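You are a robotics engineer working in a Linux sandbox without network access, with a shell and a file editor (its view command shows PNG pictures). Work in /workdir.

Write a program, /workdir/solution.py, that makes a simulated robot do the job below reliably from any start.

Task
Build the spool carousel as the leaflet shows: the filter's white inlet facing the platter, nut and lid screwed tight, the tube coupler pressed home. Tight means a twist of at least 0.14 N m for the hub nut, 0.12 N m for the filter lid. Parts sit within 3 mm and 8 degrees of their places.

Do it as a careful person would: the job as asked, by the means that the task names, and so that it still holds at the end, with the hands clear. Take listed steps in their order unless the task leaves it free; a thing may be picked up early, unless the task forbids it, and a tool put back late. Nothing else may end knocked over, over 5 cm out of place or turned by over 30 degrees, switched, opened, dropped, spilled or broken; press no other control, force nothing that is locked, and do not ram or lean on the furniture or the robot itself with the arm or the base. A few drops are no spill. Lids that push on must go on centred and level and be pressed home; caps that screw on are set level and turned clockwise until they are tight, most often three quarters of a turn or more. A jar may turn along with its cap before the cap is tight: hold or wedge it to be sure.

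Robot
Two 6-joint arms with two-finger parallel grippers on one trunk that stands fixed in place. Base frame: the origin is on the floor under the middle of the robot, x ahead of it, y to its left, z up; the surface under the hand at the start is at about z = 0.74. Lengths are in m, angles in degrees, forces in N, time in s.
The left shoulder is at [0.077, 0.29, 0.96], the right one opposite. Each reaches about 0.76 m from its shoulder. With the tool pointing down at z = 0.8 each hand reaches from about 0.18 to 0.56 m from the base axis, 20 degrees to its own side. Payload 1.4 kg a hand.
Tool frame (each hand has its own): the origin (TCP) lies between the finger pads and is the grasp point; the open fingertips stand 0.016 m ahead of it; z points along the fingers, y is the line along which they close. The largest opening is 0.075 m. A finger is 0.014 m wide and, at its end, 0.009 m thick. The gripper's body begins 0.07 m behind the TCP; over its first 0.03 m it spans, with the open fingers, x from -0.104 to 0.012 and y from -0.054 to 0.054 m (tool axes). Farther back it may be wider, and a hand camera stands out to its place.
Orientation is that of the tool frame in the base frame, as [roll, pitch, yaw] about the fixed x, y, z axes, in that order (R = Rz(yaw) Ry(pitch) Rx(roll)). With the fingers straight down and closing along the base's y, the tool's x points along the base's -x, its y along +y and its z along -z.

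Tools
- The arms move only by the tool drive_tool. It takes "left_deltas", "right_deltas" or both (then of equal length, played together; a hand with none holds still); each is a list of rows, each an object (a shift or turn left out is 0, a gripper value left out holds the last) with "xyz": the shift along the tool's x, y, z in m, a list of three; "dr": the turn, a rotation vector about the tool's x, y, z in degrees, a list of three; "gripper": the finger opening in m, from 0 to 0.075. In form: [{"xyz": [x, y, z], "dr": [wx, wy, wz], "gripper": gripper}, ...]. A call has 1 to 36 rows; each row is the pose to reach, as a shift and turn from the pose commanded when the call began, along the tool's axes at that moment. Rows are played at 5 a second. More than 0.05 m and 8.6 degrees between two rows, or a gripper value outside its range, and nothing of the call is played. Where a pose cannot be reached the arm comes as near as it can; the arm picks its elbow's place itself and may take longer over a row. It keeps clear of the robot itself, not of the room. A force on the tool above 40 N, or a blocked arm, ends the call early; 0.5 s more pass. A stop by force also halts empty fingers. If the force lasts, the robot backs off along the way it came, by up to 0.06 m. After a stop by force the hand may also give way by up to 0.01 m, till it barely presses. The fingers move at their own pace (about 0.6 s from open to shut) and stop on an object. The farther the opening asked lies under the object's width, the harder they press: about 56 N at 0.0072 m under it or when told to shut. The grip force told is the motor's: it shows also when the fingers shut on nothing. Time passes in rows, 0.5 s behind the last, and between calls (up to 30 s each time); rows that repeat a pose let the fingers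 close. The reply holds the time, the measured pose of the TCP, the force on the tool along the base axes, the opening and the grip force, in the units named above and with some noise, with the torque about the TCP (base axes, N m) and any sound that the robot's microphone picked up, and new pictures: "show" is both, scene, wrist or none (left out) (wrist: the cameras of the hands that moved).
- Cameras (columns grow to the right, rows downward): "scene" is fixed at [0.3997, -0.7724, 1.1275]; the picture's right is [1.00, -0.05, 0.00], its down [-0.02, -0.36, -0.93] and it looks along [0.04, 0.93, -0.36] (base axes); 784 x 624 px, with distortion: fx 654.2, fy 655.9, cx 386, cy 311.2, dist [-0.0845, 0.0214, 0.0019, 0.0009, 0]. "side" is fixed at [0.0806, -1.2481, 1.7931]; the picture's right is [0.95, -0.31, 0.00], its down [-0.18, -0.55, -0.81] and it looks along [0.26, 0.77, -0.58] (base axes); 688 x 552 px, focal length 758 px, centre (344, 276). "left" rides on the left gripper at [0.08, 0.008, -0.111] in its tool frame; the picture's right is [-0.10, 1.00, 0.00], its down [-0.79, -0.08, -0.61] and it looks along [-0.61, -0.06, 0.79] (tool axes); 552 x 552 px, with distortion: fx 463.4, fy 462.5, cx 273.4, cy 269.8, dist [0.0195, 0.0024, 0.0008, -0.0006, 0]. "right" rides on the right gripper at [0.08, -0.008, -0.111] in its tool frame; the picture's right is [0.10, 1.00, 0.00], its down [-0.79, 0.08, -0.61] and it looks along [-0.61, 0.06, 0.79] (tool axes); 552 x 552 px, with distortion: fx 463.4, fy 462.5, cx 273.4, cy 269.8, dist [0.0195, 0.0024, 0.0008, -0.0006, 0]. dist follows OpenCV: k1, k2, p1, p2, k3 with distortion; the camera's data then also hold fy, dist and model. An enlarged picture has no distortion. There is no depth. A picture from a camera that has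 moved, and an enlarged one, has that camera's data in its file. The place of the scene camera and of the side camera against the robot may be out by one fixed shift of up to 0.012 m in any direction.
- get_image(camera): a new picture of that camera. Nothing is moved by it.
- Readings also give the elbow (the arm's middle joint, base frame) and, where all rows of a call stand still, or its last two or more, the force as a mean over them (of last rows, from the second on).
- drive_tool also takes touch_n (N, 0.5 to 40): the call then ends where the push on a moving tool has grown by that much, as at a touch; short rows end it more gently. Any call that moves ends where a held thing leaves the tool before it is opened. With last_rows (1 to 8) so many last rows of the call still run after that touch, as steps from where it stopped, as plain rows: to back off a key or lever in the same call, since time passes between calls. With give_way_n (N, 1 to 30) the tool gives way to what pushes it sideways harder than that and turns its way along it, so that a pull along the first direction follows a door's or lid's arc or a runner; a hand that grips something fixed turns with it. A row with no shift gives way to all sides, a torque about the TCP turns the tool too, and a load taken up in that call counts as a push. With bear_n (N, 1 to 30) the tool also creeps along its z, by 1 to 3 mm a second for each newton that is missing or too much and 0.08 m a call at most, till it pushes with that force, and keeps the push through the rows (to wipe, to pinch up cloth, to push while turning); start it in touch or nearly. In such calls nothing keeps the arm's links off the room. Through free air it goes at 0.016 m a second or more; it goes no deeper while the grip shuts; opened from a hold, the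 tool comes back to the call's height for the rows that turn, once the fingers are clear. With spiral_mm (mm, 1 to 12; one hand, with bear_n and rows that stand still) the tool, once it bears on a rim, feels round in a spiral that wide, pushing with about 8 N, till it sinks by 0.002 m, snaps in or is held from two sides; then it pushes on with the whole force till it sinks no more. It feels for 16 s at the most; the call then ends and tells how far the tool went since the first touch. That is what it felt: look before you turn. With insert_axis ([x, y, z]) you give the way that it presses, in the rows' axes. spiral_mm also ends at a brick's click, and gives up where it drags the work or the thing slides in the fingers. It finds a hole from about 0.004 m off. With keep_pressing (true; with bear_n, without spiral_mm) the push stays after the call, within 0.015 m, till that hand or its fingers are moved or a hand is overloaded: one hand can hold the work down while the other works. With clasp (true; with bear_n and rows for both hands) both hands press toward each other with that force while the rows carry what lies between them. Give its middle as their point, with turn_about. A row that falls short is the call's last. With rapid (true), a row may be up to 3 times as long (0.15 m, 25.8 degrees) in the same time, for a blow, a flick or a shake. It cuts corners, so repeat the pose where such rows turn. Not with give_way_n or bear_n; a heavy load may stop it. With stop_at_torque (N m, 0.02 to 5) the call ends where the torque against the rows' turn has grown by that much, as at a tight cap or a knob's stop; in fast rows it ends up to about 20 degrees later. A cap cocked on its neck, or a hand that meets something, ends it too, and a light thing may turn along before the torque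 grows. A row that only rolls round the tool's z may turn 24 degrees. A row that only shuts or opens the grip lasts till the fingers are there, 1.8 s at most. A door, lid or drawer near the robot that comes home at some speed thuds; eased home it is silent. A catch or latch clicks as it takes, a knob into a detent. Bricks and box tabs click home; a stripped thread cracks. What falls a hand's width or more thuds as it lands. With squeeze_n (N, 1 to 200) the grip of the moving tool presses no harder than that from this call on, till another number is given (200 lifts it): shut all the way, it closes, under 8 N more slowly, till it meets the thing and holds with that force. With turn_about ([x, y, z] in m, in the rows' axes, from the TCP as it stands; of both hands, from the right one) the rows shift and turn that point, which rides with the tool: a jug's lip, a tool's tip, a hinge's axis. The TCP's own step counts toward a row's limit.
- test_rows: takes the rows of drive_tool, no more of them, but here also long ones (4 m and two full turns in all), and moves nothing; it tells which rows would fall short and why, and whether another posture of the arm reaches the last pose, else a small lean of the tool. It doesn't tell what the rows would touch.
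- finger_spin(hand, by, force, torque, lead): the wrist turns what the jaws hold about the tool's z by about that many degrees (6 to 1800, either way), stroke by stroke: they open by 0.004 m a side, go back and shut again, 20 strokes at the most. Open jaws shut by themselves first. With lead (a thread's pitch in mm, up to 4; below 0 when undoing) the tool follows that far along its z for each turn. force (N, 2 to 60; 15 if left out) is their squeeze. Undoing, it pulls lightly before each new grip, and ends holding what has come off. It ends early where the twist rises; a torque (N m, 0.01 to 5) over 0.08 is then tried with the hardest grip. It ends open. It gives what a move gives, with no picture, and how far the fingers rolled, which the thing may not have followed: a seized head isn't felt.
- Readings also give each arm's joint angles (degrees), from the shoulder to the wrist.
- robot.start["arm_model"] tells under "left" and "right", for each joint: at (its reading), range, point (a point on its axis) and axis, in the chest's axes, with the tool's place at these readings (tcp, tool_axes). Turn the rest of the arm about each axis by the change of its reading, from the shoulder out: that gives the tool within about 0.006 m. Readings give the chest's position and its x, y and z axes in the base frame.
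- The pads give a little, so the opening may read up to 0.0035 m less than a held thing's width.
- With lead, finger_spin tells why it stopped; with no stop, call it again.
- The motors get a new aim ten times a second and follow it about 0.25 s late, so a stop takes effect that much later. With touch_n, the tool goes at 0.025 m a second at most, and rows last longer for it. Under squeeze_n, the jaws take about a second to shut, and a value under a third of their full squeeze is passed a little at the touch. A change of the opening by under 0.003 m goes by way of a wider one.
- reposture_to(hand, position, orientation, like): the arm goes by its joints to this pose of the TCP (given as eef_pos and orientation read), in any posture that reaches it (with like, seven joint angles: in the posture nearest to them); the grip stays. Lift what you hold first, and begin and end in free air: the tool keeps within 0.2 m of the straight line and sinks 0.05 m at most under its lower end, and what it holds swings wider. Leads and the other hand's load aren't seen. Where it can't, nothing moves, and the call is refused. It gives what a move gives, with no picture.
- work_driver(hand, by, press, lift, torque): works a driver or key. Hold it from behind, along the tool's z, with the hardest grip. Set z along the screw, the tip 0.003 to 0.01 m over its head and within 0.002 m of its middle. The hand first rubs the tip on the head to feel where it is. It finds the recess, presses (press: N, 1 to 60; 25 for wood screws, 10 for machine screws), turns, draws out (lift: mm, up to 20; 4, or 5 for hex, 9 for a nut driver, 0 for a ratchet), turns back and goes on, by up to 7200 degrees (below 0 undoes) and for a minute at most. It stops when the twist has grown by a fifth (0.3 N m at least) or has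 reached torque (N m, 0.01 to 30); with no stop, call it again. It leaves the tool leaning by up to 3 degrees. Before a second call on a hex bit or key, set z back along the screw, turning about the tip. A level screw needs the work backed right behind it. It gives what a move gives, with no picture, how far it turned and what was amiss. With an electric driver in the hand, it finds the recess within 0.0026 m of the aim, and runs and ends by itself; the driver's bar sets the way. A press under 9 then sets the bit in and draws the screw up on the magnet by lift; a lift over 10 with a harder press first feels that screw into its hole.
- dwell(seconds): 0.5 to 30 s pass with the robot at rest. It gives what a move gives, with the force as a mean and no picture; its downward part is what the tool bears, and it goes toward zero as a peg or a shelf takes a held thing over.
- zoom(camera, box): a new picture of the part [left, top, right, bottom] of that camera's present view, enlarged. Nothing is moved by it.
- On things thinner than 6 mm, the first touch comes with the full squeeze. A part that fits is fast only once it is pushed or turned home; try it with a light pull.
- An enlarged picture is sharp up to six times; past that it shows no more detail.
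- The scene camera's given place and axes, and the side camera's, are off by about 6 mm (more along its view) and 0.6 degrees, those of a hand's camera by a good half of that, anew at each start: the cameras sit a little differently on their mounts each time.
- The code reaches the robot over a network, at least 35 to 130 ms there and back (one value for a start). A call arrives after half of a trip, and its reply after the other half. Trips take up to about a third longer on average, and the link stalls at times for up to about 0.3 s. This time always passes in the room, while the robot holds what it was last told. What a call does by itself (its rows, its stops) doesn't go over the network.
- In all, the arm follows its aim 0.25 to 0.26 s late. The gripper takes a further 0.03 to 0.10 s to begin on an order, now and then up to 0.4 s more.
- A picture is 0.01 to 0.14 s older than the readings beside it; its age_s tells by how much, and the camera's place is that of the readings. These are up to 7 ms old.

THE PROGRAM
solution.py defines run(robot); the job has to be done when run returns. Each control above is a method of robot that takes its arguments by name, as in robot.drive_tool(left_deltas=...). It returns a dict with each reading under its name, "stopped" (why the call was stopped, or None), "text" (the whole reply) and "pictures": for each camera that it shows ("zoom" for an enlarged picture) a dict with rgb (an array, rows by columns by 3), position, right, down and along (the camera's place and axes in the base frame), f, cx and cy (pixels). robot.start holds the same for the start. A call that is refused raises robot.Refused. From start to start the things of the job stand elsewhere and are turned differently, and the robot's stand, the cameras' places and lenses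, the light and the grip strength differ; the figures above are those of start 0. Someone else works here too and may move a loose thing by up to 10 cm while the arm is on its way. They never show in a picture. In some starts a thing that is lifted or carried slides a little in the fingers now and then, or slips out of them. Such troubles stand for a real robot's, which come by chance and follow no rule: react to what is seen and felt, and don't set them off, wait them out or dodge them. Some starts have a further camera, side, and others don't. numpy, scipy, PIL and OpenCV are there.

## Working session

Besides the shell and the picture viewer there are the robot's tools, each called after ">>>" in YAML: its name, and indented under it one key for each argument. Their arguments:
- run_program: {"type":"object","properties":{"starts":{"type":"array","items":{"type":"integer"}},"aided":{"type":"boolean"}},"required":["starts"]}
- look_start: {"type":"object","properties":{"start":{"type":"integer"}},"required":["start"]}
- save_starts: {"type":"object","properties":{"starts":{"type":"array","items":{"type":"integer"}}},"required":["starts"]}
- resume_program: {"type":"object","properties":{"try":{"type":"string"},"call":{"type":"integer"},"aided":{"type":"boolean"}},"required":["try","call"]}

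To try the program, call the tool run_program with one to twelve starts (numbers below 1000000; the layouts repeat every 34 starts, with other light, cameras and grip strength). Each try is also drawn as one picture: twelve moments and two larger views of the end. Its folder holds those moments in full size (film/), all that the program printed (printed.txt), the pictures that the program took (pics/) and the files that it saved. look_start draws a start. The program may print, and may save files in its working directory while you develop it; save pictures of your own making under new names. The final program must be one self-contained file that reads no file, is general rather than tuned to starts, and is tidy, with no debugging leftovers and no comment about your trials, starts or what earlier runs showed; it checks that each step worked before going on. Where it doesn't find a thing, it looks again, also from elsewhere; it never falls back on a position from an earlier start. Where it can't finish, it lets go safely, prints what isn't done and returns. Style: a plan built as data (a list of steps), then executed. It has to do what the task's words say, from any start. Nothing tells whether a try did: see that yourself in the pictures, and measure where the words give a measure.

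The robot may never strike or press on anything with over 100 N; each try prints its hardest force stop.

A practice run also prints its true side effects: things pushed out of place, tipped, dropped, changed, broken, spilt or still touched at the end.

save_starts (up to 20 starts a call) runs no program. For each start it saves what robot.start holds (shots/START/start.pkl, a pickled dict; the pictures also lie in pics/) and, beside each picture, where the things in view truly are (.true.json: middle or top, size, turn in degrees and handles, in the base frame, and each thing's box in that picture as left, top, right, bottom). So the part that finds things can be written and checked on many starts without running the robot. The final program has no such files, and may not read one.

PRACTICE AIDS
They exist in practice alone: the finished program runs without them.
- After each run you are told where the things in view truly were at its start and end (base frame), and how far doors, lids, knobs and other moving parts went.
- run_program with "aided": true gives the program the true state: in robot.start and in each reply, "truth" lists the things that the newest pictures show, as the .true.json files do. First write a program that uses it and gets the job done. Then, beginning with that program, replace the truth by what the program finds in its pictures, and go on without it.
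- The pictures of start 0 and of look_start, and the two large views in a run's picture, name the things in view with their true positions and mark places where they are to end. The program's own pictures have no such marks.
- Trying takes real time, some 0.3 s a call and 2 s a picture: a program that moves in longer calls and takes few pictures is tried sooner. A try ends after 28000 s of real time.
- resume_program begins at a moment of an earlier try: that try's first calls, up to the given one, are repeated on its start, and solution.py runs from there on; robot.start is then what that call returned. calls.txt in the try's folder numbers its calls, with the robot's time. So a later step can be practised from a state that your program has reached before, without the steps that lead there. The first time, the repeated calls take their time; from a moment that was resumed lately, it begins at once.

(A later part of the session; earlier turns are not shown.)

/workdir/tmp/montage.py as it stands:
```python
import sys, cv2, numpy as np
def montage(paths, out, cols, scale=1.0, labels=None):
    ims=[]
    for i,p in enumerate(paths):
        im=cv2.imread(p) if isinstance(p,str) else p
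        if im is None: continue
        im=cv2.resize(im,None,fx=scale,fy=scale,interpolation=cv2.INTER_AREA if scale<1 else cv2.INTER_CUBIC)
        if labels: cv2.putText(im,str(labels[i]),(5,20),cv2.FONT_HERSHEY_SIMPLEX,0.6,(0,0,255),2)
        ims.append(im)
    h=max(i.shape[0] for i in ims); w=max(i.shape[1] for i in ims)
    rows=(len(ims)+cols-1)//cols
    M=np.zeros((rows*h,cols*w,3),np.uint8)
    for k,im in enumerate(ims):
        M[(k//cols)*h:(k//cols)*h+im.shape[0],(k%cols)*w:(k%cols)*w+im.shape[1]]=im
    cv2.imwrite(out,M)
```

```bash
cd /workdir; cat /tmp/p1.txt /tmp/p2.txt; cat dev/prep.py; ls -la runs/027_start*/prep.pkl; cat dev/an24.py; cat dev/lib.py; cat dev/harness.py
```

```text
"""prep.py RUN.. : replays a run with its own source and keeps what calibration needs -> prep.pkl"""
from lib import *
import lib
lib.log=lambda *a:None
def pack(src): return (dict(src[0],rgb=cv2.imencode('.png',src[0]['rgb'])[1]),*src[1:])
for name in sys.argv[1:]:
    R=Replay(name);b=Fitter(R,PLAN);out=dict(survey={'left':[],'right':[]},ring={'left':[],'right':[]},prior={},loc=[]);mode=[None]
    t0,c0,l0=Bench.tour,Bench.calibrate_on,Bench.locate
    def tour(s,arm,poses):
        V=t0(s,arm,poses)
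        if mode[0]!='work': out[mode[0] or 'survey'][arm.name]+=[pack(v.source) for v in V]
        return V
    def cal(s,arm,base,spread):
        mode[0]='ring';out['prior'][arm.name]=base;r=c0(s,arm,base,spread);mode[0]=None;return r
    def loc(s,arm,part,reach):
        z0=Arm.zoom;V=[]
        Arm.zoom=lambda a,*k:V.append(z0(a,*k)) or V[-1]
        try: l0(s,arm,part,reach)
        finally: Arm.zoom=z0
        v=V[0];ot=in_the_way(v,part.shape,part.pose,s.besides(part));sight=unit(part.middle-v.eye)
        F=[fit_edges([v],part.shape,shifted(part.pose,sight*d*MM),[.01]*3+[1*DEG,1*DEG,5*DEG],1*MM,ot) for d in(-6,0,6)];f=max(F,key=lambda f:f.share)
        out['loc'].append((arm.name,part.kind,arm.q.copy(),arm.slack.copy(),inv(v.tool)@f.pose,part.pose.copy(),f.share))
    Bench.tour,Bench.calibrate_on,Bench.locate=tour,cal,loc
    try:
        b.prepare();mode[0]='work';out['arms']={a.name:(a.errors.copy(),a.mount.copy(),a.white.copy()) for a in b.arms};out['things']=[(t.kind,t.pose.copy()) for t in b.things]
        for step in PLAN: b.perform(step)
    except (End,Trouble) as e: print(name,'ended',R.n,e)
    Bench.tour,Bench.calibrate_on,Bench.locate=t0,c0,l0
    pickle.dump(out,open(f'/workdir/runs/{name}/prep.pkl','wb'));print(name,len(out['loc']),flush=True)
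from lib import *
D,S=pickle.load(open(f'/workdir/runs/{sys.argv[1]}/follow.pkl','rb'))
a,b=map(int,sys.argv[3:5]);k=int(sys.argv[5]) if sys.argv[5:] else 1
for d in [d for d in D if d['arm']==sys.argv[2] and a<=d['n']<=b][::k]:
    print(d['n'],d['who'][1][:7].ljust(7),'err',(apply(d['P'],PAD)-apply(d['T'],PAD)).round(4)/MM,'q-want',((d['q']-d['want'])/DEG)[1:4],'cmd-q',((d['cmd']-d['q'])/DEG)[1:4],d['way'][1:4],'lead',(Friction.terms(d['way'],d['g'])@d['v']/DEG)[1:4],'q3 %.0f'%(d['q'][2]/DEG))
"""loads the src files into one namespace (development only)"""
import glob,os,sys,pickle,time
sys.path.insert(0,'/workdir/tmp')
from montage import montage
for _f in sorted(glob.glob(os.environ.get('SRC','/workdir/src')+'/[a-y]_*.py')):
    exec(compile(open(_f).read(),_f,'exec'),globals())
np.set_printoptions(precision=2,suppress=True,linewidth=190)
def overlay(view,items,sc=1.0,box=None,r=1):
    im=cv2.resize(view.rgb[:,:,::-1].copy(),None,fx=sc,fy=sc,interpolation=cv2.INTER_CUBIC)
    for k,it in enumerate(items):
        shape,T=it[:2];P,D,w=outline(view,shape,T,it[2] if len(it)>2 else ())
        if len(P)==0: continue
        for p,x in zip(view.project(apply(T,P)),w):
            cv2.circle(im,tuple(int(round(v*8)) for v in (p+.5)*sc-.5),8*r,[(0,0,255),(255,0,255),(0,255,0)][k%3] if x>.9 else (255,128,0),-1,cv2.LINE_AA,3)
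    if box is not None:
        c=(view.project(box[0])*sc).astype(int);h=int(box[1]/view.pixel_size(box[0])*sc)
        im=cv2.getRectSubPix(im,(2*h,2*h),tuple(map(float,c)));im=cv2.resize(im,(box[2],box[2]),interpolation=cv2.INTER_AREA)
    return im
from harness import *
def load_run(run):
    """calibrated arms and all wrist views of a run"""
    out=pickle.load(open(f'/workdir/runs/{run}/out.pkl','rb'));R=Replay(run)
    A={h:Arm(R,h,s) for h,s in(('left',1),('right',-1))}
    for h,a in A.items(): a.mount=out[h]['mount'];a.white=out[h]['white'];a.adjust(out[h]['errors'])
    V={}
    for i,(nm,kw,r) in enumerate(read(run)):
        if nm in('drive_tool','reposture_to') and isinstance(r,dict):
            h=kw.get('hand') or ('left' if 'left_deltas' in kw else 'right');a=A[h];a.take(r)
            if h in r['pictures']: V[i]=a.look();V[i].who=h
    for h,a in A.items():
        balance_white(a,[v for v in V.values() if v.who==h][:8])
    for i,v in V.items(): V[i]=A[v.who].view(*v.source);V[i].who=v.who
    return out,A,V
import json,re
NAMES={'ball cage':'cage','spool platter':'platter','ball bearing':'bearing','brass washer':'washer','filter post':'post','hub adapter':'adapter','filter housing':'housing','hub nut':'nut','felt wiper':'felt','steel ball':'ball','carousel base':'base'}
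def truth(run,base):
    """true start poses, carried into the frame in which the base is at `base`"""
    s=int(re.search(r'start(\d+)',run).group(1))%34
    th=json.load(open(f'/workdir/shots/{s}/pics/000_scene.true.json'))['things']
    P=[(NAMES.get(t['name'],t['name']),pose(rot(UP*t['yaw']*DEG),[*t['centre'][:2],t['foot_top_z'][0]]),t) for t in th]
    G=base@inv(P[0][1]@at(-34))
    return [(n,G@T,t) for n,T,t in P[1:]]
def mosaic(V,h=0,xr=(.8,.1),yr=(.62,-.62),px=.001):
    X,Y=np.meshgrid(np.arange(*xr,-px),np.arange(*yr,-px),indexing='ij');P=np.stack([X,Y,0*X+TABLE+h],-1)
    acc=np.zeros(P.shape);best=np.zeros(X.shape)
    for v in V:
        uv=v.project(P);ok=cv2.resize(v.shows(P[::5,::5].reshape(-1,3)).reshape(P[::5,::5].shape[:2]).astype(np.uint8),X.shape[::-1],interpolation=cv2.INTER_NEAREST)>0
        w=ok/(.1+np.linalg.norm(P[...,:2]-v.eye[:2],axis=-1));m=w>best;best[m]=w[m];acc[m]=v.sample(v.balanced,uv)[m]
    return np.clip(acc[:,:,::-1]*1.1,0,255).astype(np.uint8)
def shots(run,match):
    """(entry, view) for the debug pictures of a run whose text matches"""
    f=open(f'/workdir/runs/{run}/fits.pkl','rb');E=[]
    while True:
        try:E.append(pickle.load(f))
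        except EOFError:break
    E=[e for e in E if re.search(match,e['text'])];want={e['n'] for e in E}|{e['n']-1 for e in E};pics={};n=-1
    for nm,kw,r in read(run,False):
        if isinstance(r,dict):
            n+=1
            if n in want: pics[n]=r['pictures']
    for e in E:
        wide=e['text'].startswith('base')
        c=[p for k in(e['n'],e['n']-1) for nm,p in pics.get(k,{}).items() if (nm!='zoom')==wide]
        if not c: continue
        p=dict(c[0],rgb=cv2.imdecode(c[0]['rgb'],1))
        v=View(p,e['place'],[(Hand(e['opening']),e['tool']),(SHELF,np.eye(4))],e.get('white',(.85,.87,.78)));v.tool=e['tool'];v.source=(p,None,None,e['opening'])
        k,T,ot=e['poses'][0];e.update(kind=k,T=T,others=[(SHAPES[a],b) for a,b in ot]);yield e,v
def log(*a): print(*a)
def show(*a): pass
def side_look(*a): pass
def step_text(T,T0,axes=None):
    d=difference(T,T0);d=d if axes is None else axes.T@d
    return '(%.1f %.1f %.1f | %.1f %.1f %.1f)'%(*d[:3]/MM,*d[3:]/DEG)
def tool_text(T): return 'at %.0f %.0f %.0f yaw %.0f pitch %.0f'%(*T[:3,3]/MM,bearing(T[:3,1])/DEG-90,-np.arctan2(T[2,0],-T[2,2])/DEG)
class _U(pickle.Unpickler):
    def persistent_load(s,k): return None if k=='robot' else globals()[k]
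def state(run,step):
    """the bench as it was at a checkpoint"""
    t=[float(re.search(r' t ([\d.]+)',l).group(1)) for l in open(f'/workdir/runs/{run}/log.txt') if f'CHECKPOINT step {step} ' in l][0]
    F=sorted(glob.glob('/workdir/state/%.2f_*'%t),key=lambda f:abs(os.path.getmtime(f)-os.path.getmtime(f'/workdir/runs/{run}/log.txt')))
    if len(F)>1:
        keys={'%.2f_%.4f_%.4f'%(r['t'],r['left_eef_pos'][0],r['right_eef_pos'][0]) for nm,kw,r in read(run,False) if nm=='dwell'};F=[f for f in F if os.path.basename(f)[:-4] in keys]
    return _U(open(F[0],'rb')).load()[0]
import traceback
def sound(a): return ''
"""development-only wrapper: records every call so that a run can be replayed offline"""
import pickle,time,os,json,glob,cv2,numpy as np
class Rec:
    def __init__(s,robot):
        s._r=robot;s.start=robot.start;s.Refused=robot.Refused;s.n=0;s.f=open('rec.pkl','wb');s.k=0;s.real=0;s._dump(('start',{},robot.start))
    def _dump(s,e):
        r=e[2]
        if isinstance(r,dict):
            r=dict(r);r['pictures']={k:dict(p,rgb=cv2.imencode('.png',np.asarray(p['rgb']),[cv2.IMWRITE_PNG_COMPRESSION,1])[1]) for k,p in r.get('pictures',{}).items()}
        if s.f.tell()>30e6: s.k+=1;s.f=open(f'rec{s.k}.pkl','wb')
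        pickle.dump((e[0],e[1],r),s.f);s.f.flush()
    def __getattr__(s,name):
        if name.startswith('_'): raise AttributeError(name)
        def call(**kw):
            t=time.time()
            try: r=getattr(s._r,name)(**kw)
            except s.Refused as e: s._dump((name,kw,str(e)));raise
            s.real+=time.time()-t;s.n+=1;s._dump((name,kw,r));return r
        return call
def read(run,pics=True):
    F=sorted(glob.glob(f'/workdir/runs/{run}/rec*.pkl'));f=open(F.pop(0),'rb')
    while True:
        try: e=pickle.load(f)
        except EOFError:
            if not F: return
            f=open(F.pop(0),'rb');continue
        if isinstance(e[2],dict) and pics:
            for p in e[2]['pictures'].values(): p['rgb']=cv2.imdecode(p['rgb'],1)
        yield e
class End(BaseException): pass
class Replay:
    class Refused(Exception): pass
    def __init__(s,run,upto=10**9,skip=0):
        s.it=read(run);s.start=next(s.it)[2];s.n=0;s.upto=upto;s.real=0
        for _ in range(skip): e=next(s.it);s.n+=1
    def __getattr__(s,name):
        if name.startswith('_'): raise AttributeError(name)
        def call(**kw):
            e=next(s.it,None)
            while e is not None and e[1].get('camera')=='scene': s.n+=1;e=next(s.it,None)
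            if e is None or s.n>=s.upto: raise End('end')
            if e[0]!=name: raise End(f'diverged at {s.n+1}: {name} vs {e[0]}')
            if isinstance(e[2],str): raise s.Refused(e[2])
            s.n+=1;return e[2]
        return callls: cannot access 'runs/027_start*/prep.pkl': No such file or directory
```

```bash
cd /workdir; python3 dev/mm.py 027s14:188,302,398:ball; cat dev/mm.py; cat dev/sum.sh; cat dev/tail.py
```

```text
3
"""mm.py run:call[:pat] ... -> montage"""
import sys,glob,cv2;sys.path.insert(0,'/workdir/tmp')
from montage import montage
F=[]
for a in sys.argv[1:]:
    r,c,*p=a.split(':');r=r.replace('s','_start')
    for n in c.split(','): F+=sorted(glob.glob(f'/workdir/runs/{r}/dbg/{int(n):04d}*{p[0] if p else ""}*'))
I=[cv2.resize(cv2.imread(f),(552,552)) for f in F];n=len(I);c=2 if n<=4 else 3 if n<=9 else 4 if n<=16 else 6
montage(I,'/workdir/tmp/m.png',c,min(1,1400/552/c));print(n)
#!/bin/bash
# sum.sh RUN : troubles, misses and detours of each try
for d in runs/$1_start*; do echo "== $d $(tail -1 $d/log.txt | cut -c1-40)"; awk '/STEP/{s=$3} /TROUBLE|MISS|VIA|CRASH|base found|Error| slid /{if($0!~/ slid /||0)print "  "s": "substr($0,1,130)}' $d/log.txt | head -${2:-14}; done
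import os,glob,io,traceback
_LOG=open('log.txt','w');_N=[0];_R=[None]
def log(*a):
    r=_R[0];print(f'[{r.n if r else 0}]',*a,file=_LOG,flush=True)
def step_text(T,T0,axes=None):
    d=difference(T,T0);d=d if axes is None else axes.T@d
    return '(%.1f %.1f %.1f | %.1f %.1f %.1f)'%(*d[:3]/MM,*d[3:]/DEG)
def tool_text(T): return 'at %.0f %.0f %.0f yaw %.0f pitch %.0f'%(*T[:3,3]/MM,bearing(T[:3,1])/DEG-90,-np.arctan2(T[2,0],-T[2,2])/DEG)
def show(view,text,items):
    os.makedirs('dbg',exist_ok=True);im=view.rgb[:,:,::-1].copy()
    for shape,T,others in items:
        P,D,w=outline(view,shape,T,others)
        for p,x in zip(view.project(apply(T,P)) if len(P) else [],w): cv2.circle(im,tuple(int(round(v*8)) for v in p),8,(0,0,255) if x>.9 else (255,128,0),-1,cv2.LINE_AA,3)
    cv2.putText(im,f'{_R[0].n} {text}',(5,22),0,.7,(255,0,255),2);_N[0]+=1
    cv2.imwrite(f'dbg/{_R[0].n:04d}_{_N[0]:03d}_{text.split()[0]}.jpg',im)
    pickle.dump(dict(text=text,n=_R[0].n,place=view.place,tool=view.tool,opening=view.source[3],white=np.median(view.rgb[::9,::9]/(view.balanced[::9,::9]+1e-3),(0,1)),poses=[(next((k for k,s in SHAPES.items() if s is sh),None),T,[(next((k for k,s in SHAPES.items() if s is o),None),To) for o,To in ot]) for sh,T,ot in items]),_FITS);_FITS.flush()
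_FITS=open('fits.pkl','wb')
SIDE=False;RETRY=True
def sound(arm): return ' '.join(f'{k}: {v}' for k,v in arm.reply.items() if not k.startswith(('left','right','chest')) and k not in('t','text','pictures') and v is not None)[:150]
def side_look(arm,point,r=.035):
    if not SIDE: return
    v=View(_R[0].scene);u,w=v.project(point).astype(int).tolist();h=max(int(r/v.pixel_size(point)),40)
    im=arm.robot.zoom(camera='scene',box=[u-h,w-h,u+h,w+h])['pictures']['zoom']['rgb']
    os.makedirs('dbg',exist_ok=True);cv2.imwrite(f'dbg/{_R[0].n:04d}_side.jpg',np.asarray(im)[:,:,::-1])
class _P(pickle.Pickler):
    def persistent_id(s,o):
        if o is _R[0]: return 'robot'
        if isinstance(o,type) and globals().get(o.__name__) is o and o.__module__==__name__: return o.__name__
class _U(pickle.Unpickler):
    def persistent_load(s,k): return _R[0] if k=='robot' else globals()[k]
def _key(r): return '%.2f_%.4f_%.4f'%(r['t'],r['left_eef_pos'][0],r['right_eef_pos'][0])
def checkpoint(bench,i):
    r=_R[0];reply=r.dwell(seconds=.5);os.makedirs('/workdir/state',exist_ok=True)
    for a in bench.arms: a.take(reply)
    _P(open(f'/workdir/state/{_key(reply)}.pkl','wb')).dump((bench,i,r.scene,r.n));log('CHECKPOINT step',i,'t',reply['t'],'real %.0f'%(time.time()-_T0))
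def begin(robot):
    global _T0;_T0=time.time()
    r=_R[0]=Rec(robot);f=f'/workdir/state/{_key(robot.start)}.pkl'
    if robot.start['t']>0:
        bench,i,r.scene,r.n=_U(open(f,'rb')).load();return bench,i
    r.scene=robot.start['pictures']['scene'];bench=Fitter(r,PLAN);bench.prepare();return bench,0
```

View /workdir/tmp/m.png

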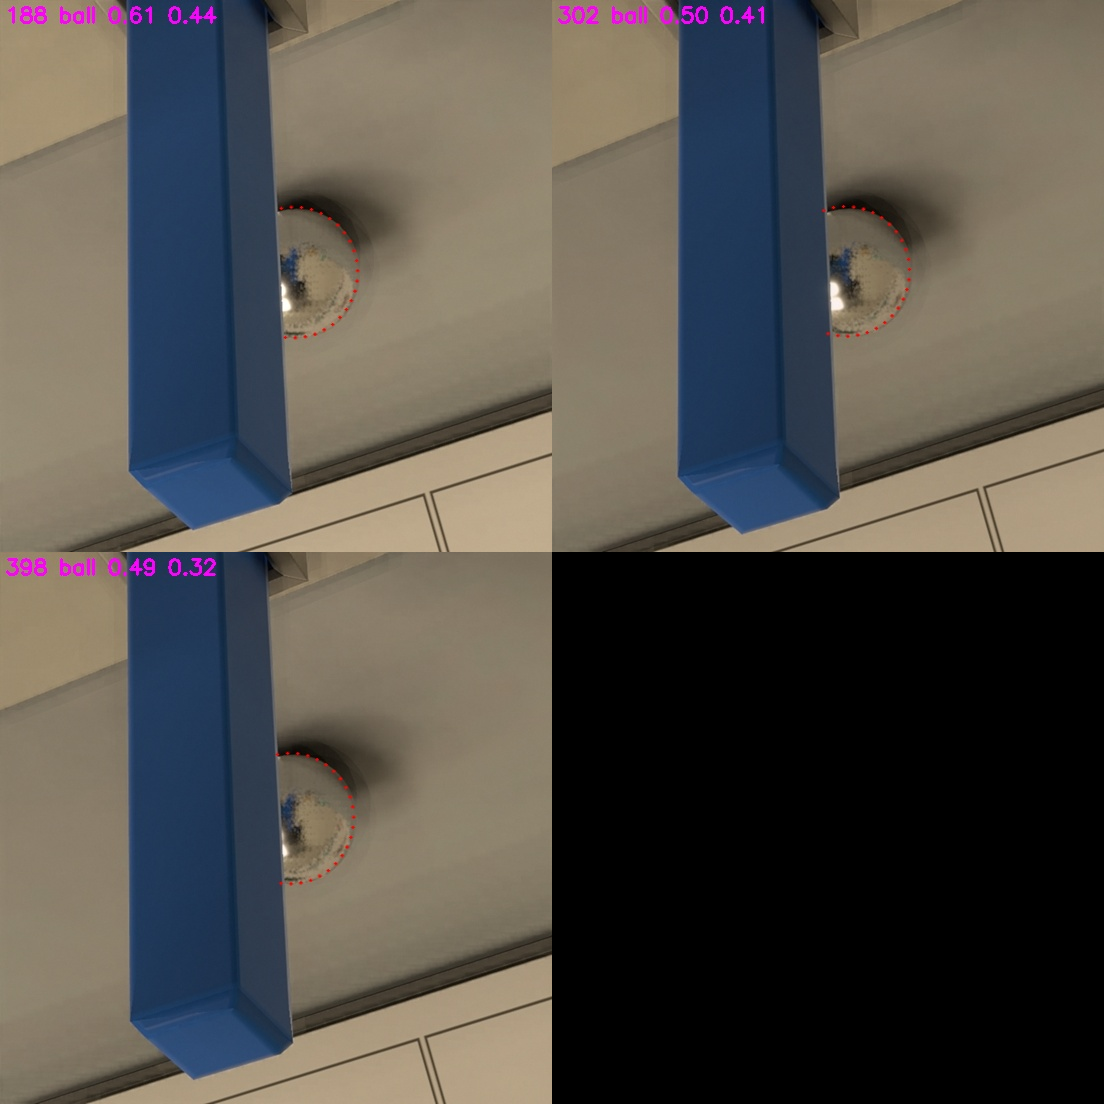

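```bash
cd /workdir; sed -n '/^\[49[0-9]\]/,/^\[60[0-9]\]/p' runs/027_start13/log.txt | cut -c1-150 | head -130
```

```text
[490]   put 1.67 at 385 171 863 yaw -7 pitch 20
[492]   held 0.70 55 (-0.2 0.3 -0.8 | -0.3 3.1 0.2)
[492]   base 0.80 157 (-2.3 0.6 0.2 | -0.2 0.2 -0.5) z -0.1
[492]   close 0.84 314 (0.1 -0.1 0.3 | -0.0 0.1 0.1)
[493]   settled [ 0.12 -0.4  24.61]
[495]   held 0.80 55 (0.4 0.1 -0.9 | -0.3 2.5 1.5)
[495]   base 0.73 147 (0.6 -0.4 -0.4 | -0.0 -0.1 -0.0) z -0.1
[495]   close 0.78 294 (-0.4 0.0 0.7 | 0.0 0.1 0.1)
[495]   before [ 0.54 -0.35 24.27] q3 125
[496]   sunk to 14: [ 0.37 -0.6  19.54] [-3.2  0.9  5.3] 
[496]   MISS
[499]   held 0.82 62 (3.2 0.1 0.5 | 0.2 2.2 0.7)
[499]   slid 1.00 58 (2.5 -0.1 0.9 | 0.2 5.1 -1.4)
[499]   base 0.73 156 (1.0 0.2 0.1 | 0.1 -0.2 -0.1) z 0.6
[499]   close 0.79 312 (0.0 0.0 0.5 | -0.1 0.1 0.2)
[500]   settled [-0.62  0.85 25.61]
[502]   held 0.86 49 (0.6 -0.1 0.1 | 0.0 -0.5 1.1)
[502]   base 0.76 154 (-0.3 -0.3 -1.5 | -0.1 0.0 -0.2) z -0.3
[502]   close 0.76 297 (-0.8 0.1 0.6 | 0.1 0.0 -0.0)
[502]   before [ 0.58  0.98 26.51] q3 131
[503]   sunk to 14: [ 0.22  0.81 19.23] [-2.2  0.6  7.8] 
[503]   MISS
[506]   held 0.80 60 (0.6 -0.3 -0.1 | 0.0 -0.1 -0.9)
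[506]   base 0.73 156 (1.0 0.0 0.6 | 0.1 -0.0 0.1) z 0.8
[506]   close 0.77 312 (-0.0 0.0 0.3 | -0.0 0.0 0.1)
[511]   settled [-1.03  1.67 25.7 ]
[513]   held 0.88 60 (0.3 -0.3 -0.2 | 0.0 -0.3 -1.0)
[513]   base 0.70 157 (0.6 1.3 -1.4 | -0.1 -0.0 -0.0) z -0.2
[513]   close 0.77 301 (-0.3 0.1 0.5 | 0.0 0.0 0.1)
[513]   before [-1.52  0.36 26.57] q3 131
[514]   sunk to 14: [-1.66 -0.72 13.48] [ 0.3 -0.8  2.5] 
[515]   sunk to 0: [-1.01 -0.78  9.6 ] [-2.6  1.3  8.6] 
[516]   press 3 [-1.14 -0.97  9.84] [-3.   1.6  2. ] 
[517]   press 7 [-1.64 -1.17  9.28] [-2.2  1.   5.3] 
[518]   press 11 [-2.68 -0.65  8.22] [ 1.6 -1.1  8.2] 
[519]   eased [-1.19 -1.17  8.88]
[519]   MISS
[522]   held 0.62 60 (-0.0 0.0 -0.1 | -0.1 -0.9 -0.9)
[522]   slid 0.95 55 (1.3 0.0 6.7 | -0.1 -2.8 -0.8)
[522]   base 0.36 135 (0.0 0.0 0.1 | 0.1 -0.2 0.5) z 0.4
[523]   base found 0.77 (-2.9 3.4 2.8 | 2.6 -0.5 4.3)
[523] TROUBLE the base was not where it had been
[524]   put 2.26 at 363 177 856 yaw -3 pitch 24
[526]   held 0.81 52 (0.3 -0.5 0.3 | -0.2 0.8 0.2)
[526]   base 0.40 168 (-4.2 4.4 -0.1 | -0.0 -0.1 1.1) z -0.1
[527]   base found 0.82 (-2.4 1.4 -1.0 | 0.7 0.2 2.2)
[527] TROUBLE the base was not where it had been
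[528]   put 2.39 at 354 179 855 yaw -1 pitch 25
[530]   held 0.83 52 (0.4 -0.5 0.5 | -0.2 0.8 0.1)
[530]   base 0.75 155 (-1.2 -0.1 0.1 | 0.1 0.2 -0.3) z 0.1
[530]   close 0.78 310 (-0.5 0.0 0.0 | 0.1 0.1 -0.2)
[532]   settled [ 0.68 -0.46 25.87]
[534]   held 0.71 55 (0.2 -0.1 -0.7 | -0.2 -1.6 2.5)
[534]   base 0.70 150 (-0.6 -0.5 -0.2 | -0.1 -0.2 -0.5) z -0.1
[534]   close 0.78 289 (-0.2 -0.0 0.5 | -0.1 0.1 0.0)
[534]   before [ 0.19  0.47 25.  ] q3 133
[535]   sunk to 14: [ 1.46 -0.14 15.38] [-4.5  0.3  0.7] 
[536]   sunk to 0: [ 1.   -0.57  6.94] [-1.4  0.3  9.4] 
[537]   press 3 [ 1.17 -0.86  7.27] [-0.8  1.9  2.5] 
[538]   press 7 [ 0.63 -0.13  7.05] [ 1.2 -1.6  4.1] 
[539]   press 11 [ 0.47 -0.21  6.4 ] [-2.2  0.6 11.6] 
[540]   eased [ 1.77 -0.4   7.54]
[540]   MISS
[543]   held 0.84 45 (-0.0 -0.2 -0.0 | -0.1 0.1 -1.1)
[543]   base 0.61 166 (1.7 -0.2 0.1 | 0.1 -0.2 0.1) z 0.5
[543]   close 0.64 332 (-0.2 0.0 0.3 | -0.1 -0.0 -0.1)
[544]   settled [-0.18  0.86 25.9 ]
[546]   held 0.68 56 (-0.1 -0.1 -1.1 | -0.2 -2.0 2.6)
[546]   base 0.72 151 (-1.7 0.2 -0.4 | 0.1 0.2 -0.1) z 0.4
[546]   close 0.77 294 (-0.0 0.0 0.3 | -0.1 0.0 0.0)
[546]   before [ 1.15  0.83 24.93] q3 132
[547]   sunk to 14: [ 1.19 -0.04 14.62] [-3.3  0.8  0.2] 
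[548]   sunk to 0: [0.95 0.26 6.18] [-0.3 -0.1  8.6] 
[549]   press 3 [0.62 0.06 6.49] [ 2.8 -1.3  3.4] 
[550]   press 7 [ 0.25 -0.05  6.14] [ 2.5 -1.6  4.3] 
[551]   press 11 [-0.21  0.14  5.68] [ 3.1 -1.5  8.6] 
[552]   eased [ 1.1  -0.07  6.54]
[552]   MISS
[555]   held 0.71 55 (-0.2 -0.1 0.1 | 0.1 -0.2 2.6)
[555]   base 0.70 166 (2.4 0.1 -0.2 | 0.3 -0.0 0.7) z 0.5
[555]   close 0.77 330 (0.2 0.0 -0.1 | 0.2 0.1 0.3)
[556]   settled [ 0.18 -0.55 25.29]
[558]   held 0.64 56 (-0.6 0.1 -0.5 | 0.1 -1.3 2.3)
[558]   base 0.68 170 (-1.1 0.0 -0.1 | -0.1 -0.1 -0.0) z 0.3
[558]   close 0.76 329 (-0.4 0.1 0.0 | 0.0 0.2 -0.1)
[558]   before [ 0.98 -0.45 25.03] q3 132
[559]   sunk to 14: [ 0.95 -0.44 13.65] [-1.3  0.9  1.3] 
[560]   sunk to 0: [ 0.85 -0.52  6.37] [-2.4  0.8  8.4] 
[561]   press 3 [ 1.07 -0.51  6.81] [-3.4  0.8  3.1] 
[562]   press 7 [ 0.45 -0.93  6.31] [-0.9  1.1  4.4] 
[563]   press 11 [-0.46 -0.32  5.87] [-0.3 -1.8 10. ] 
[564]   eased [ 1.6  -0.64  7.25]
[564]   MISS
[567]   held 0.84 45 (0.0 -0.0 -0.7 | -0.1 -0.9 -1.4)
[567]   base 0.71 166 (1.5 0.2 -0.1 | -0.1 -0.1 -0.0) z 0.2
[567]   close 0.76 332 (-0.2 0.1 0.2 | 0.1 -0.0 0.1)
[568]   settled [-0.2   0.53 25.52]
[570]   held 0.80 45 (-0.0 -0.2 -0.2 | -0.1 -0.4 -0.1)
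[570]   base 0.73 152 (-1.3 -0.6 -0.3 | -0.3 0.1 -0.3) z 0.1
[570]   close 0.74 300 (-0.2 0.0 0.1 | 0.0 0.0 -0.0)
[570]   before [ 0.58  0.87 26.63] q3 131
[571]   sunk to 14: [ 0.98  0.1  15.16] [-0.1 -0.9  3.1] 
[572]   sunk to 0: [ 2.29 -0.54  7.15] [-0.8  1.1  8.1] 
[573]   press 3 [ 1.93 -0.81  7.25] [-2.4  0.3  3.2] 
[574]   press 7 [ 1.71 -1.07  7.02] [-1.9  1.6  4.6] 
[575]   press 11 [-0.02 -0.46  6.31] [ 2.8 -1.1  8.1] 
[576]   eased [ 2.35 -0.65  7.28]
[576]   MISS
[579]   held 0.80 45 (-0.4 -0.1 -0.5 | 0.1 -0.3 -1.4)
[579]   base 0.72 147 (0.1 -0.1 0.7 | -0.2 -0.2 -0.5) z 0.9
[579]   close 0.77 295 (0.1 -0.0 0.4 | -0.1 0.1 0.1)
[580]   settled [ 0.26  0.24 23.9 ]
[582]   held 0.74 46 (-0.4 0.1 -0.6 | 0.2 -1.5 -1.6)
[582]   base 0.67 158 (0.2 0.5 -2.0 | 0.1 -0.0 0.1) z -0.7
[582]   close 0.75 303 (-1.1 -0.1 1.1 | -0.0 0.1 -0.0)
[582]   before [ 1.15 -0.03 24.53] q3 132
[583]   sunk to 14: [ 1.96 -0.95 14.13] [-2.7  1.1  0.4] 
[584]   sunk to 0: [ 1.81 -0.64  6.71] [-0.8 -0.5 10. ] 
[585]   press 3 [ 1.16 -0.47  7.29] [ 3.6 -2.   2.2] 
[586]   press 7 [ 1.17 -0.63  6.82] [-3.   0.   6.5] 
[587]   press 11 [ 0.27 -0.15  6.43] [ 2.5 -1.2  8.9] 
[588]   eased [ 1.9  -0.67  7.55]
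[588]   MISS
[590] TROUBLE the post does not go in
[591]   put 0.27 at 368 300 831 yaw 1 pitch 23
[593]   held 0.80 55 (0.5 0.0 -0.0 | 0.2 -1.3 -0.2)
[597] post left 0.03 at 386 300 814 yaw 0 pitch -5 
[599]   measure post 0.86 0.98 84 (-3.8 -0.0 -0.2 | 0.1 0.4 0.2)
[599]   grasp 0.03 at 383 300 814 yaw 0 pitch -5
[602]   measure post 0.86 0.98 84 (-0.2 0.4 -0.2 | 0.0 0.1 0.3)
```

```bash
cd /workdir; python3 dev/mm.py 027s13:492,495,499,513,522,526,534,543,593:held; sed -n '/STEP post/,/^\[491\]/p' runs/027_start13/log.txt | cut -c1-150 | head -30;  sed -n '/^\[60[2-9]\]/,/STEP housing/p' runs/027_start13/log.txt | cut -c1-150 | head -40
```

```text
9
[480] STEP post t 916.3
[480] post left 3.26 at 577 92 821 yaw -3 pitch 20 
[483]   measure post 0.70 0.83 88 (-7.6 2.6 0.1 | 0.1 -0.1 1.1)
[483]   measure post 0.78 0.94 73 (-2.3 2.0 0.3 | 0.1 0.1 4.3)
[483]   measure post 0.30 0.78 48 (-24.1 -0.5 -0.0 | 3.1 90.0 2.3)
[483]   grasp 2.80 at 569 94 821 yaw -2 pitch 20
[486]   measure post 0.73 0.81 88 (-0.9 -0.2 0.1 | 0.0 -0.0 -0.5)
[486]   measure post 0.73 0.88 86 (-0.4 -0.3 0.0 | -0.2 -0.2 89.7)
[486]   measure post 0.49 0.97 46 (83.7 -8.3 -0.1 | 105.2 -39.8 -107.2)
[486]   grasp 2.78 at 568 94 821 yaw -3 pitch 20
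[488]   down [-1.02  0.06 -0.73] q3 52
[489]   shut 11.0 26.0 [-0.8   0.13  0.61]
[490]   put 1.67 at 385 171 863 yaw -7 pitch 20
[492]   held 0.70 55 (-0.2 0.3 -0.8 | -0.3 3.1 0.2)
[492]   base 0.80 157 (-2.3 0.6 0.2 | -0.2 0.2 -0.5) z -0.1
[492]   close 0.84 314 (0.1 -0.1 0.3 | -0.0 0.1 0.1)
[493]   settled [ 0.12 -0.4  24.61]
[495]   held 0.80 55 (0.4 0.1 -0.9 | -0.3 2.5 1.5)
[495]   base 0.73 147 (0.6 -0.4 -0.4 | -0.0 -0.1 -0.0) z -0.1
[495]   close 0.78 294 (-0.4 0.0 0.7 | 0.0 0.1 0.1)
[495]   before [ 0.54 -0.35 24.27] q3 125
[496]   sunk to 14: [ 0.37 -0.6  19.54] [-3.2  0.9  5.3] 
[496]   MISS
[499]   held 0.82 62 (3.2 0.1 0.5 | 0.2 2.2 0.7)
[499]   slid 1.00 58 (2.5 -0.1 0.9 | 0.2 5.1 -1.4)
[499]   base 0.73 156 (1.0 0.2 0.1 | 0.1 -0.2 -0.1) z 0.6
[499]   close 0.79 312 (0.0 0.0 0.5 | -0.1 0.1 0.2)
[500]   settled [-0.62  0.85 25.61]
[502]   held 0.86 49 (0.6 -0.1 0.1 | 0.0 -0.5 1.1)
[502]   base 0.76 154 (-0.3 -0.3 -1.5 | -0.1 0.0 -0.2) z -0.3
[602]   measure post 0.86 0.98 84 (-0.2 0.4 -0.2 | 0.0 0.1 0.3)
[602]   grasp 0.03 at 383 300 814 yaw 0 pitch -6
[603]   down [-0.07 -0.28 -0.08] q3 104
[604]   shut 10.8 25.6 [-0.02 -0.38  0.21]
[605]   put 0.02 at 371 178 863 yaw -2 pitch -5
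[607]   held 0.86 74 (0.4 0.2 -0.5 | 0.0 -1.0 -0.2)
[607]   base 0.74 159 (0.5 -0.7 -1.1 | 0.0 -0.2 -0.5) z -0.7
[607]   close 0.72 319 (0.5 -0.0 -0.6 | -0.1 0.0 0.1)
[608]   settled [-0.47  0.5  24.79]
[610]   held 0.89 74 (-0.1 0.3 -0.1 | 0.1 -1.0 -0.6)
[610]   base 0.71 148 (0.3 0.5 0.6 | 0.1 0.0 0.7) z -0.8
[610]   close 0.80 291 (0.0 0.0 -0.1 | -0.0 -0.1 -0.0)
[610]   before [ 0.24  0.11 24.34] q3 97
[611]   sunk to 14: [ 0.01 -0.15 13.44] [ 0.2 -0.4  1.5] 
[612]   sunk to 0: [ 0.4  -0.07 -0.08] [-0.3 -0.8  3.3] 
[613]   press 3 [0.6  0.21 0.02] [-2.1 -0.2  2.4] 
[614]   press 7 [ 1.54  0.04 -0.67] [0.5 0.  6.6] 
[615]   press 11 [ 1.57  0.31 -1.07] [ 0.8 -0.9 10.4] 
[616]   eased [-0.16 -0.16  0.43]
[618]   base 0.70 138 (0.3 -0.4 0.7 | -0.0 0.1 -0.1) z -0.2
[619]   measure post 0.94 0.81 66 (-1.0 0.3 1.4 | 0.1 -0.1 0.1)
[620] STEP housing t 1091.1
```

View /workdir/tmp/m.png

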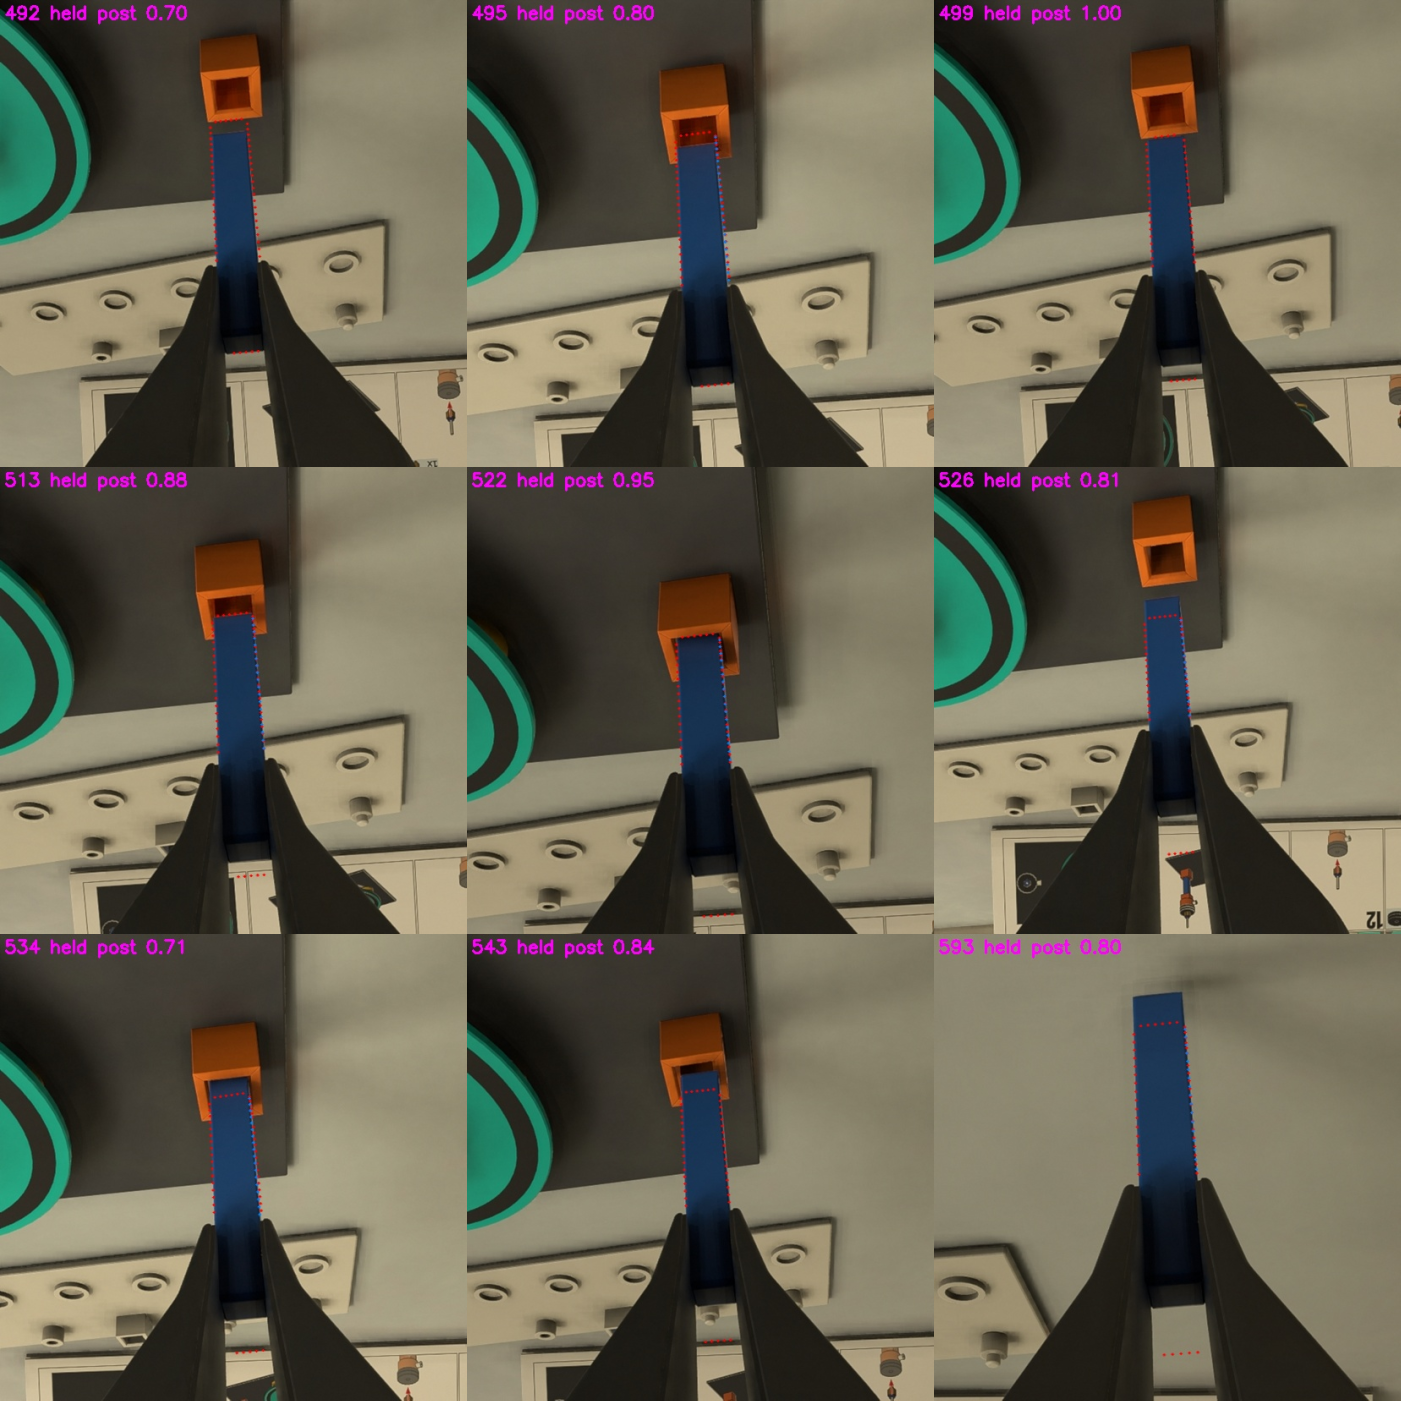

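```bash
cd /workdir; cat src/b_solids.py; for d in runs/027_start*; do echo -n "$d: "; awk '/STEP/{s=$3} /MISS/{m[s]++} END{for(k in m) printf "%s:%d ",k,m[k]; print ""}' $d/log.txt; done; cat /tmp/p1.txt /tmp/p2.txt
```

```text
# ---------------------------------------------------------------------------------------------
# Solids. They are given in mm. Each tells its edges as seen from an eye (points, directions and
# weights), a sample of its surface, and which rays it blocks.
# ---------------------------------------------------------------------------------------------

def seen_edges(points, tangents, normals_a, normals_b, eye):
    """Keeps the edges that face the eye; outlines count in full, creases the less the flatter."""
    front_a, front_b = (((eye - points) * n).sum(1) > 0 for n in (normals_a, normals_b))
    crease = np.where((normals_a * normals_b).sum(1) < 0.4, 0.4, 0.0)
    weights = np.where(front_a != front_b, 1.0, crease * front_a)
    keep = weights > 0
    return points[keep], tangents[keep], weights[keep]


def polar(radius, angle, height):
    return np.stack(np.broadcast_arrays(radius * np.cos(angle), radius * np.sin(angle), height), -1)


class Turned:
    """A body of revolution. Its (radius, height) profile runs out along the bottom and back on top."""

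    GRID, STATIONS = 0.1 * MM, np.linspace(0.02, 0.98, 24)

    def __init__(self, colour, profile, frame=None, lobes=(0, 0.0)):
        self.colour, self.frame = colour, np.eye(4) if frame is None else frame
        self.profile = np.array(profile, float) * MM
        self.lobes, self.notch = lobes[0], lobes[1] * MM
        self.steps = np.roll(self.profile, -1, 0) - self.profile
        self.normals = unit(self.steps[:, ::-1] * [1, -1])
        self.radius, self.low, self.high = self.profile[:, 0].max(), self.profile[:, 1].min(), self.profile[:, 1].max()
        cells = np.round((self.profile - [0, self.low]) / self.GRID).astype(np.int32)
        section = cv2.fillPoly(np.zeros(cells.max(0)[::-1] + 3, np.uint8), [cells + [0, 1]], 1)
        self.section = cv2.erode(section, np.ones((3, 3), np.uint8)) > 0
        self.rims = [np.vstack(c) for c in zip(*(self.rim(i) for i, p in enumerate(self.profile) if p[0] > 0))]

    def cut(self, radius, angle):
        """How deep the notches between the lobes go."""
        return (radius > self.radius - 2 * MM) * self.notch * (1 - abs(np.cos(self.lobes * angle / 2)))

    def rim(self, i):
        radius, height = self.profile[i]
        count = 4 * self.lobes if self.cut(radius, 0.1) else int(np.clip(radius / MM * 4, 16, 90))
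        angle = (np.arange(count) + 0.5) * 2 * np.pi / count
        points, ahead = (polar(radius - self.cut(radius, a), a, height) for a in (angle, angle + 1e-3))
        facing = np.arctan2(*(ahead - points).T[1::-1]) - np.pi / 2
        return (points, unit(ahead - points), *(polar(n[0], facing, n[1]) for n in self.normals[[i - 1, i]]))

    def edges(self, eye):
        found = [seen_edges(*self.rims, eye)]
        for start, step, normal in zip(self.profile, self.steps, self.normals):
            if normal[0] > 0.5 and step[1] > 2.5 * MM and not self.lobes:
                touch = (start[0] + step[0] * (eye[2] - start[1]) / step[1]) / (np.hypot(*eye[:2]) + 1e-9)
                count = int(np.clip(step[1] / (1.5 * MM), 3, 16))
                radius, height = (start + np.outer((np.arange(count) + 0.5) / count, step)).T
                for side in (-1, 1) if abs(touch) < 1 else ():
                    points = polar(radius, np.arctan2(eye[1], eye[0]) + side * np.arccos(touch), height)
                    found.append((points, np.tile(unit(points[1] - points[0]), (count, 1)), np.ones(count)))
        return [np.concatenate(c) for c in zip(*found)]

    def surface(self, count, rng):
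        areas = np.linalg.norm(self.steps, axis=1) * (self.profile[:, 0] + self.steps[:, 0] / 2) * 2 * np.pi
        i, angle = rng.choice(len(areas), count, p=areas / areas.sum()), rng.uniform(0, 2 * np.pi, count)
        radius, height = (self.profile[i] + self.steps[i] * rng.uniform(0.15, 0.85, (count, 1))).T
        return (polar(radius - self.cut(radius, angle), angle, height),
                polar(self.normals[i, 0], angle, self.normals[i, 1]), areas.sum())

    def corners(self):
        return self.rims[0]

    def blocks(self, starts, eye):
        rays = unit(eye - starts) + 1e-9
        slab = np.sort(([self.low, self.high] - starts[:, 2:]) / rays[:, 2:], 1)
        flat = (rays[:, :2] ** 2).sum(1)
        middle = -(starts[:, :2] * rays[:, :2]).sum(1) / flat
        half = np.sqrt(np.maximum(middle ** 2 - ((starts[:, :2] ** 2).sum(1) - self.radius ** 2) / flat, 0))
        enter = np.maximum(np.maximum(slab[:, 0], middle - half), 0.5 * MM)
        leave = np.minimum(slab[:, 1], middle + half)
        hit = leave > enter
        along = enter[hit, None] + (leave - enter)[hit, None] * self.STATIONS
        x, y, z = starts[hit].T[..., None] + along * rays[hit].T[..., None]
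        radius = np.sqrt(x * x + y * y)
        radius += self.cut(radius, np.arctan2(y, x)) if self.lobes else 0
        column = np.minimum(np.round(radius / self.GRID).astype(int), self.section.shape[1] - 1)
        hit[hit] = self.section[np.round((z - self.low) / self.GRID).astype(int) + 1, column].any(1)
        return hit


class Ball(Turned):
    """A sphere that rests on its origin."""

    def __init__(self, colour, radius):
        angle = np.linspace(0, np.pi, 13)
        super().__init__(colour, np.c_[radius * np.sin(angle).round(6), radius * (1 - np.cos(angle))])

    def edges(self, eye):
        sight = eye - UP * self.radius
        near = self.radius / np.linalg.norm(sight)
        angle, R = np.arange(40) * 2 * np.pi / 40, swing(UP, sight)
        points = polar(np.sqrt(1 - near ** 2), angle, near) @ R.T * self.radius + UP * self.radius
        return points, polar(1.0, angle + np.pi / 2, 0.0) @ R.T, np.ones(40)


class Convex:
    """The convex hull of some points."""

    def __init__(self, colour, points, frame=None):
        self.colour, self.frame = colour, np.eye(4) if frame is None else frame
        self.points = np.array(points, float) * MM
        hull = ConvexHull(self.points)
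        self.faces, self.normals = self.points[hull.simplices], hull.equations[:, :3]
        self.planes = np.unique(hull.equations.round(6), axis=0)
        found = []
        for i, k in np.ndindex(hull.neighbors.shape):
            j = hull.neighbors[i, k]
            a, b = np.delete(self.faces[i], k, 0)
            length = np.linalg.norm(b - a)
            if i < j and self.normals[i] @ self.normals[j] < 0.9999 and length > 2.5 * MM:
                count = int(np.clip(length / (2 * MM), 3, 30))
                found.append([a + np.outer((np.arange(count) + 1) / (count + 1), b - a)]
                             + [np.tile(v, (count, 1)) for v in (unit(b - a), self.normals[i], self.normals[j])])
        self.rims = [np.vstack(c) for c in zip(*found)]

    def edges(self, eye):
        return seen_edges(*self.rims, eye)

    def surface(self, count, rng):
        a, b, c = self.faces.transpose(1, 0, 2)
        areas = np.linalg.norm(np.cross(b - a, c - a), axis=1) / 2
        i = rng.choice(len(areas), count, p=areas / areas.sum())
        return (self.faces[i] * rng.dirichlet([2, 2, 2], count)[..., None]).sum(1), self.normals[i], areas.sum()

    def corners(self):
        return self.points

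    def blocks(self, starts, eye):
        rate = unit(eye - starts) @ self.planes[:, :3].T + 1e-12
        cross = -(starts @ self.planes[:, :3].T + self.planes[:, 3] + 0.1 * MM) / rate
        return np.where(rate < 0, cross, 0.5 * MM).max(1) < np.where(rate > 0, cross, np.inf).min(1)


def tube(colour, inner, outer, low, high, frame=None):
    return Turned(colour, [(inner, low), (outer, low), (outer, high), (inner, high)], frame)


def disc(colour, inner, outer, height, chamfer, lobes=(0, 0.0)):
    rim = [(outer - chamfer, 0), (outer, chamfer), (outer, height - chamfer), (outer - chamfer, height)]
    return Turned(colour, [(inner, 0), *rim, (inner, height)], lobes=lobes)


def block(colour, xs, ys, zs, frame=None):
    return Convex(colour, [(x, y, z) for x in xs for y in ys for z in zs], frame)


def plate(colour, xs, ys, zs, chamfer):
    levels = ((zs[0], chamfer), (zs[0] + chamfer, 0), (zs[1] - chamfer, 0), (zs[1], chamfer))
    return Convex(colour, [(x - np.sign(x) * inset, y - np.sign(y) * inset, z) for x in xs for y in ys for z, inset in levels])


def prism(colour, sides, levels):
    """A regular prism; `levels` lists (half width across the flats, height)."""
    angle = (np.arange(sides) + 0.5) * 2 * np.pi / sides
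    return Convex(colour, np.vstack([polar(w / np.cos(np.pi / sides), angle, float(z)) for w, z in levels]))


class Shape:
    """Several solids in one frame.

    `period` is the turn about z after which it looks the same (0: any); `turns` sample a period that repeats.
    """

    def __init__(self, solids, period=0.0):
        self.solids, self.period = solids, period
        rng = np.random.default_rng(0)
        samples = [s.surface(400, rng) for s in solids]
        self.area = sum(area for _, _, area in samples)
        kept = [(apply(s.frame, p[:n]), normals[:n] @ s.frame[:3, :3].T, np.full(n, s.colour))
                for s, (p, normals, area) in zip(solids, samples) for n in [int(400 * area / self.area)]]
        self.dots, self.normals, self.colours = (np.concatenate(c) for c in zip(*kept))
        corners = [apply(s.frame, s.corners()) for s in solids]
        self.corners, self.inverses = np.vstack(corners), [inv(s.frame) for s in solids]
        self.centres = np.array([(c.min(0) + c.max(0)) / 2 for c in corners])
        self.sizes = np.array([np.linalg.norm(c - m, axis=1).max() + 0.1 * MM for c, m in zip(corners, self.centres)])
        self.radius, self.height = np.hypot(*self.corners.T[:2]).max(), self.corners[:, 2].max()
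        self.middle, self.size = UP * self.height / 2, np.hypot(self.radius, self.height / 2)
        count = max(int(period * self.radius / (3 * MM)) | 1, 5) if 0 < period < np.pi else 1
        self.turns = (np.arange(count) - count // 2) * period / count

    def blocks(self, points, eye):
        rays, centres = unit(points - eye), self.centres - eye
        near = (centres ** 2).sum(1)[:, None] - (centres @ rays.T) ** 2 < self.sizes[:, None] ** 2
        hit = np.zeros(len(points), bool)
        for i in np.flatnonzero(near.any(1)):
            test, into = near[i] & ~hit, self.inverses[i]
            hit[test] = self.solids[i].blocks(apply(into, points[test]), apply(into, eye))
        return hit

    def edges(self, eye):
        found = []
        for solid, into in zip(self.solids, self.inverses):
            points, tangents, weights = solid.edges(apply(into, eye))
            found.append((apply(solid.frame, points), tangents @ solid.frame[:3, :3].T, weights))
        points, tangents, weights = (np.concatenate(c) for c in zip(*found))
        free = ~self.blocks(points, eye)
        return points[free], tangents[free], weights[free]

    def skin(self, eye):
        """The surface samples that the eye sees, and their colours; steel has none of its own."""
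        facing = ((unit(eye - self.dots) * self.normals).sum(1) > 0.2) & (self.colours != 'steel')
        seen = facing & ~self.blocks(self.dots, eye)
        return self.dots[seen], self.colours[seen]
runs/027_start10: bearing:1 
runs/027_start11: washer:3 
runs/027_start12: washer:1 bearing:1 
runs/027_start13: post:8 
runs/027_start14: 
runs/027_start7: nut:1 
runs/027_start8: washer:2 post:1 
runs/027_start9: 
027_start11 34
```

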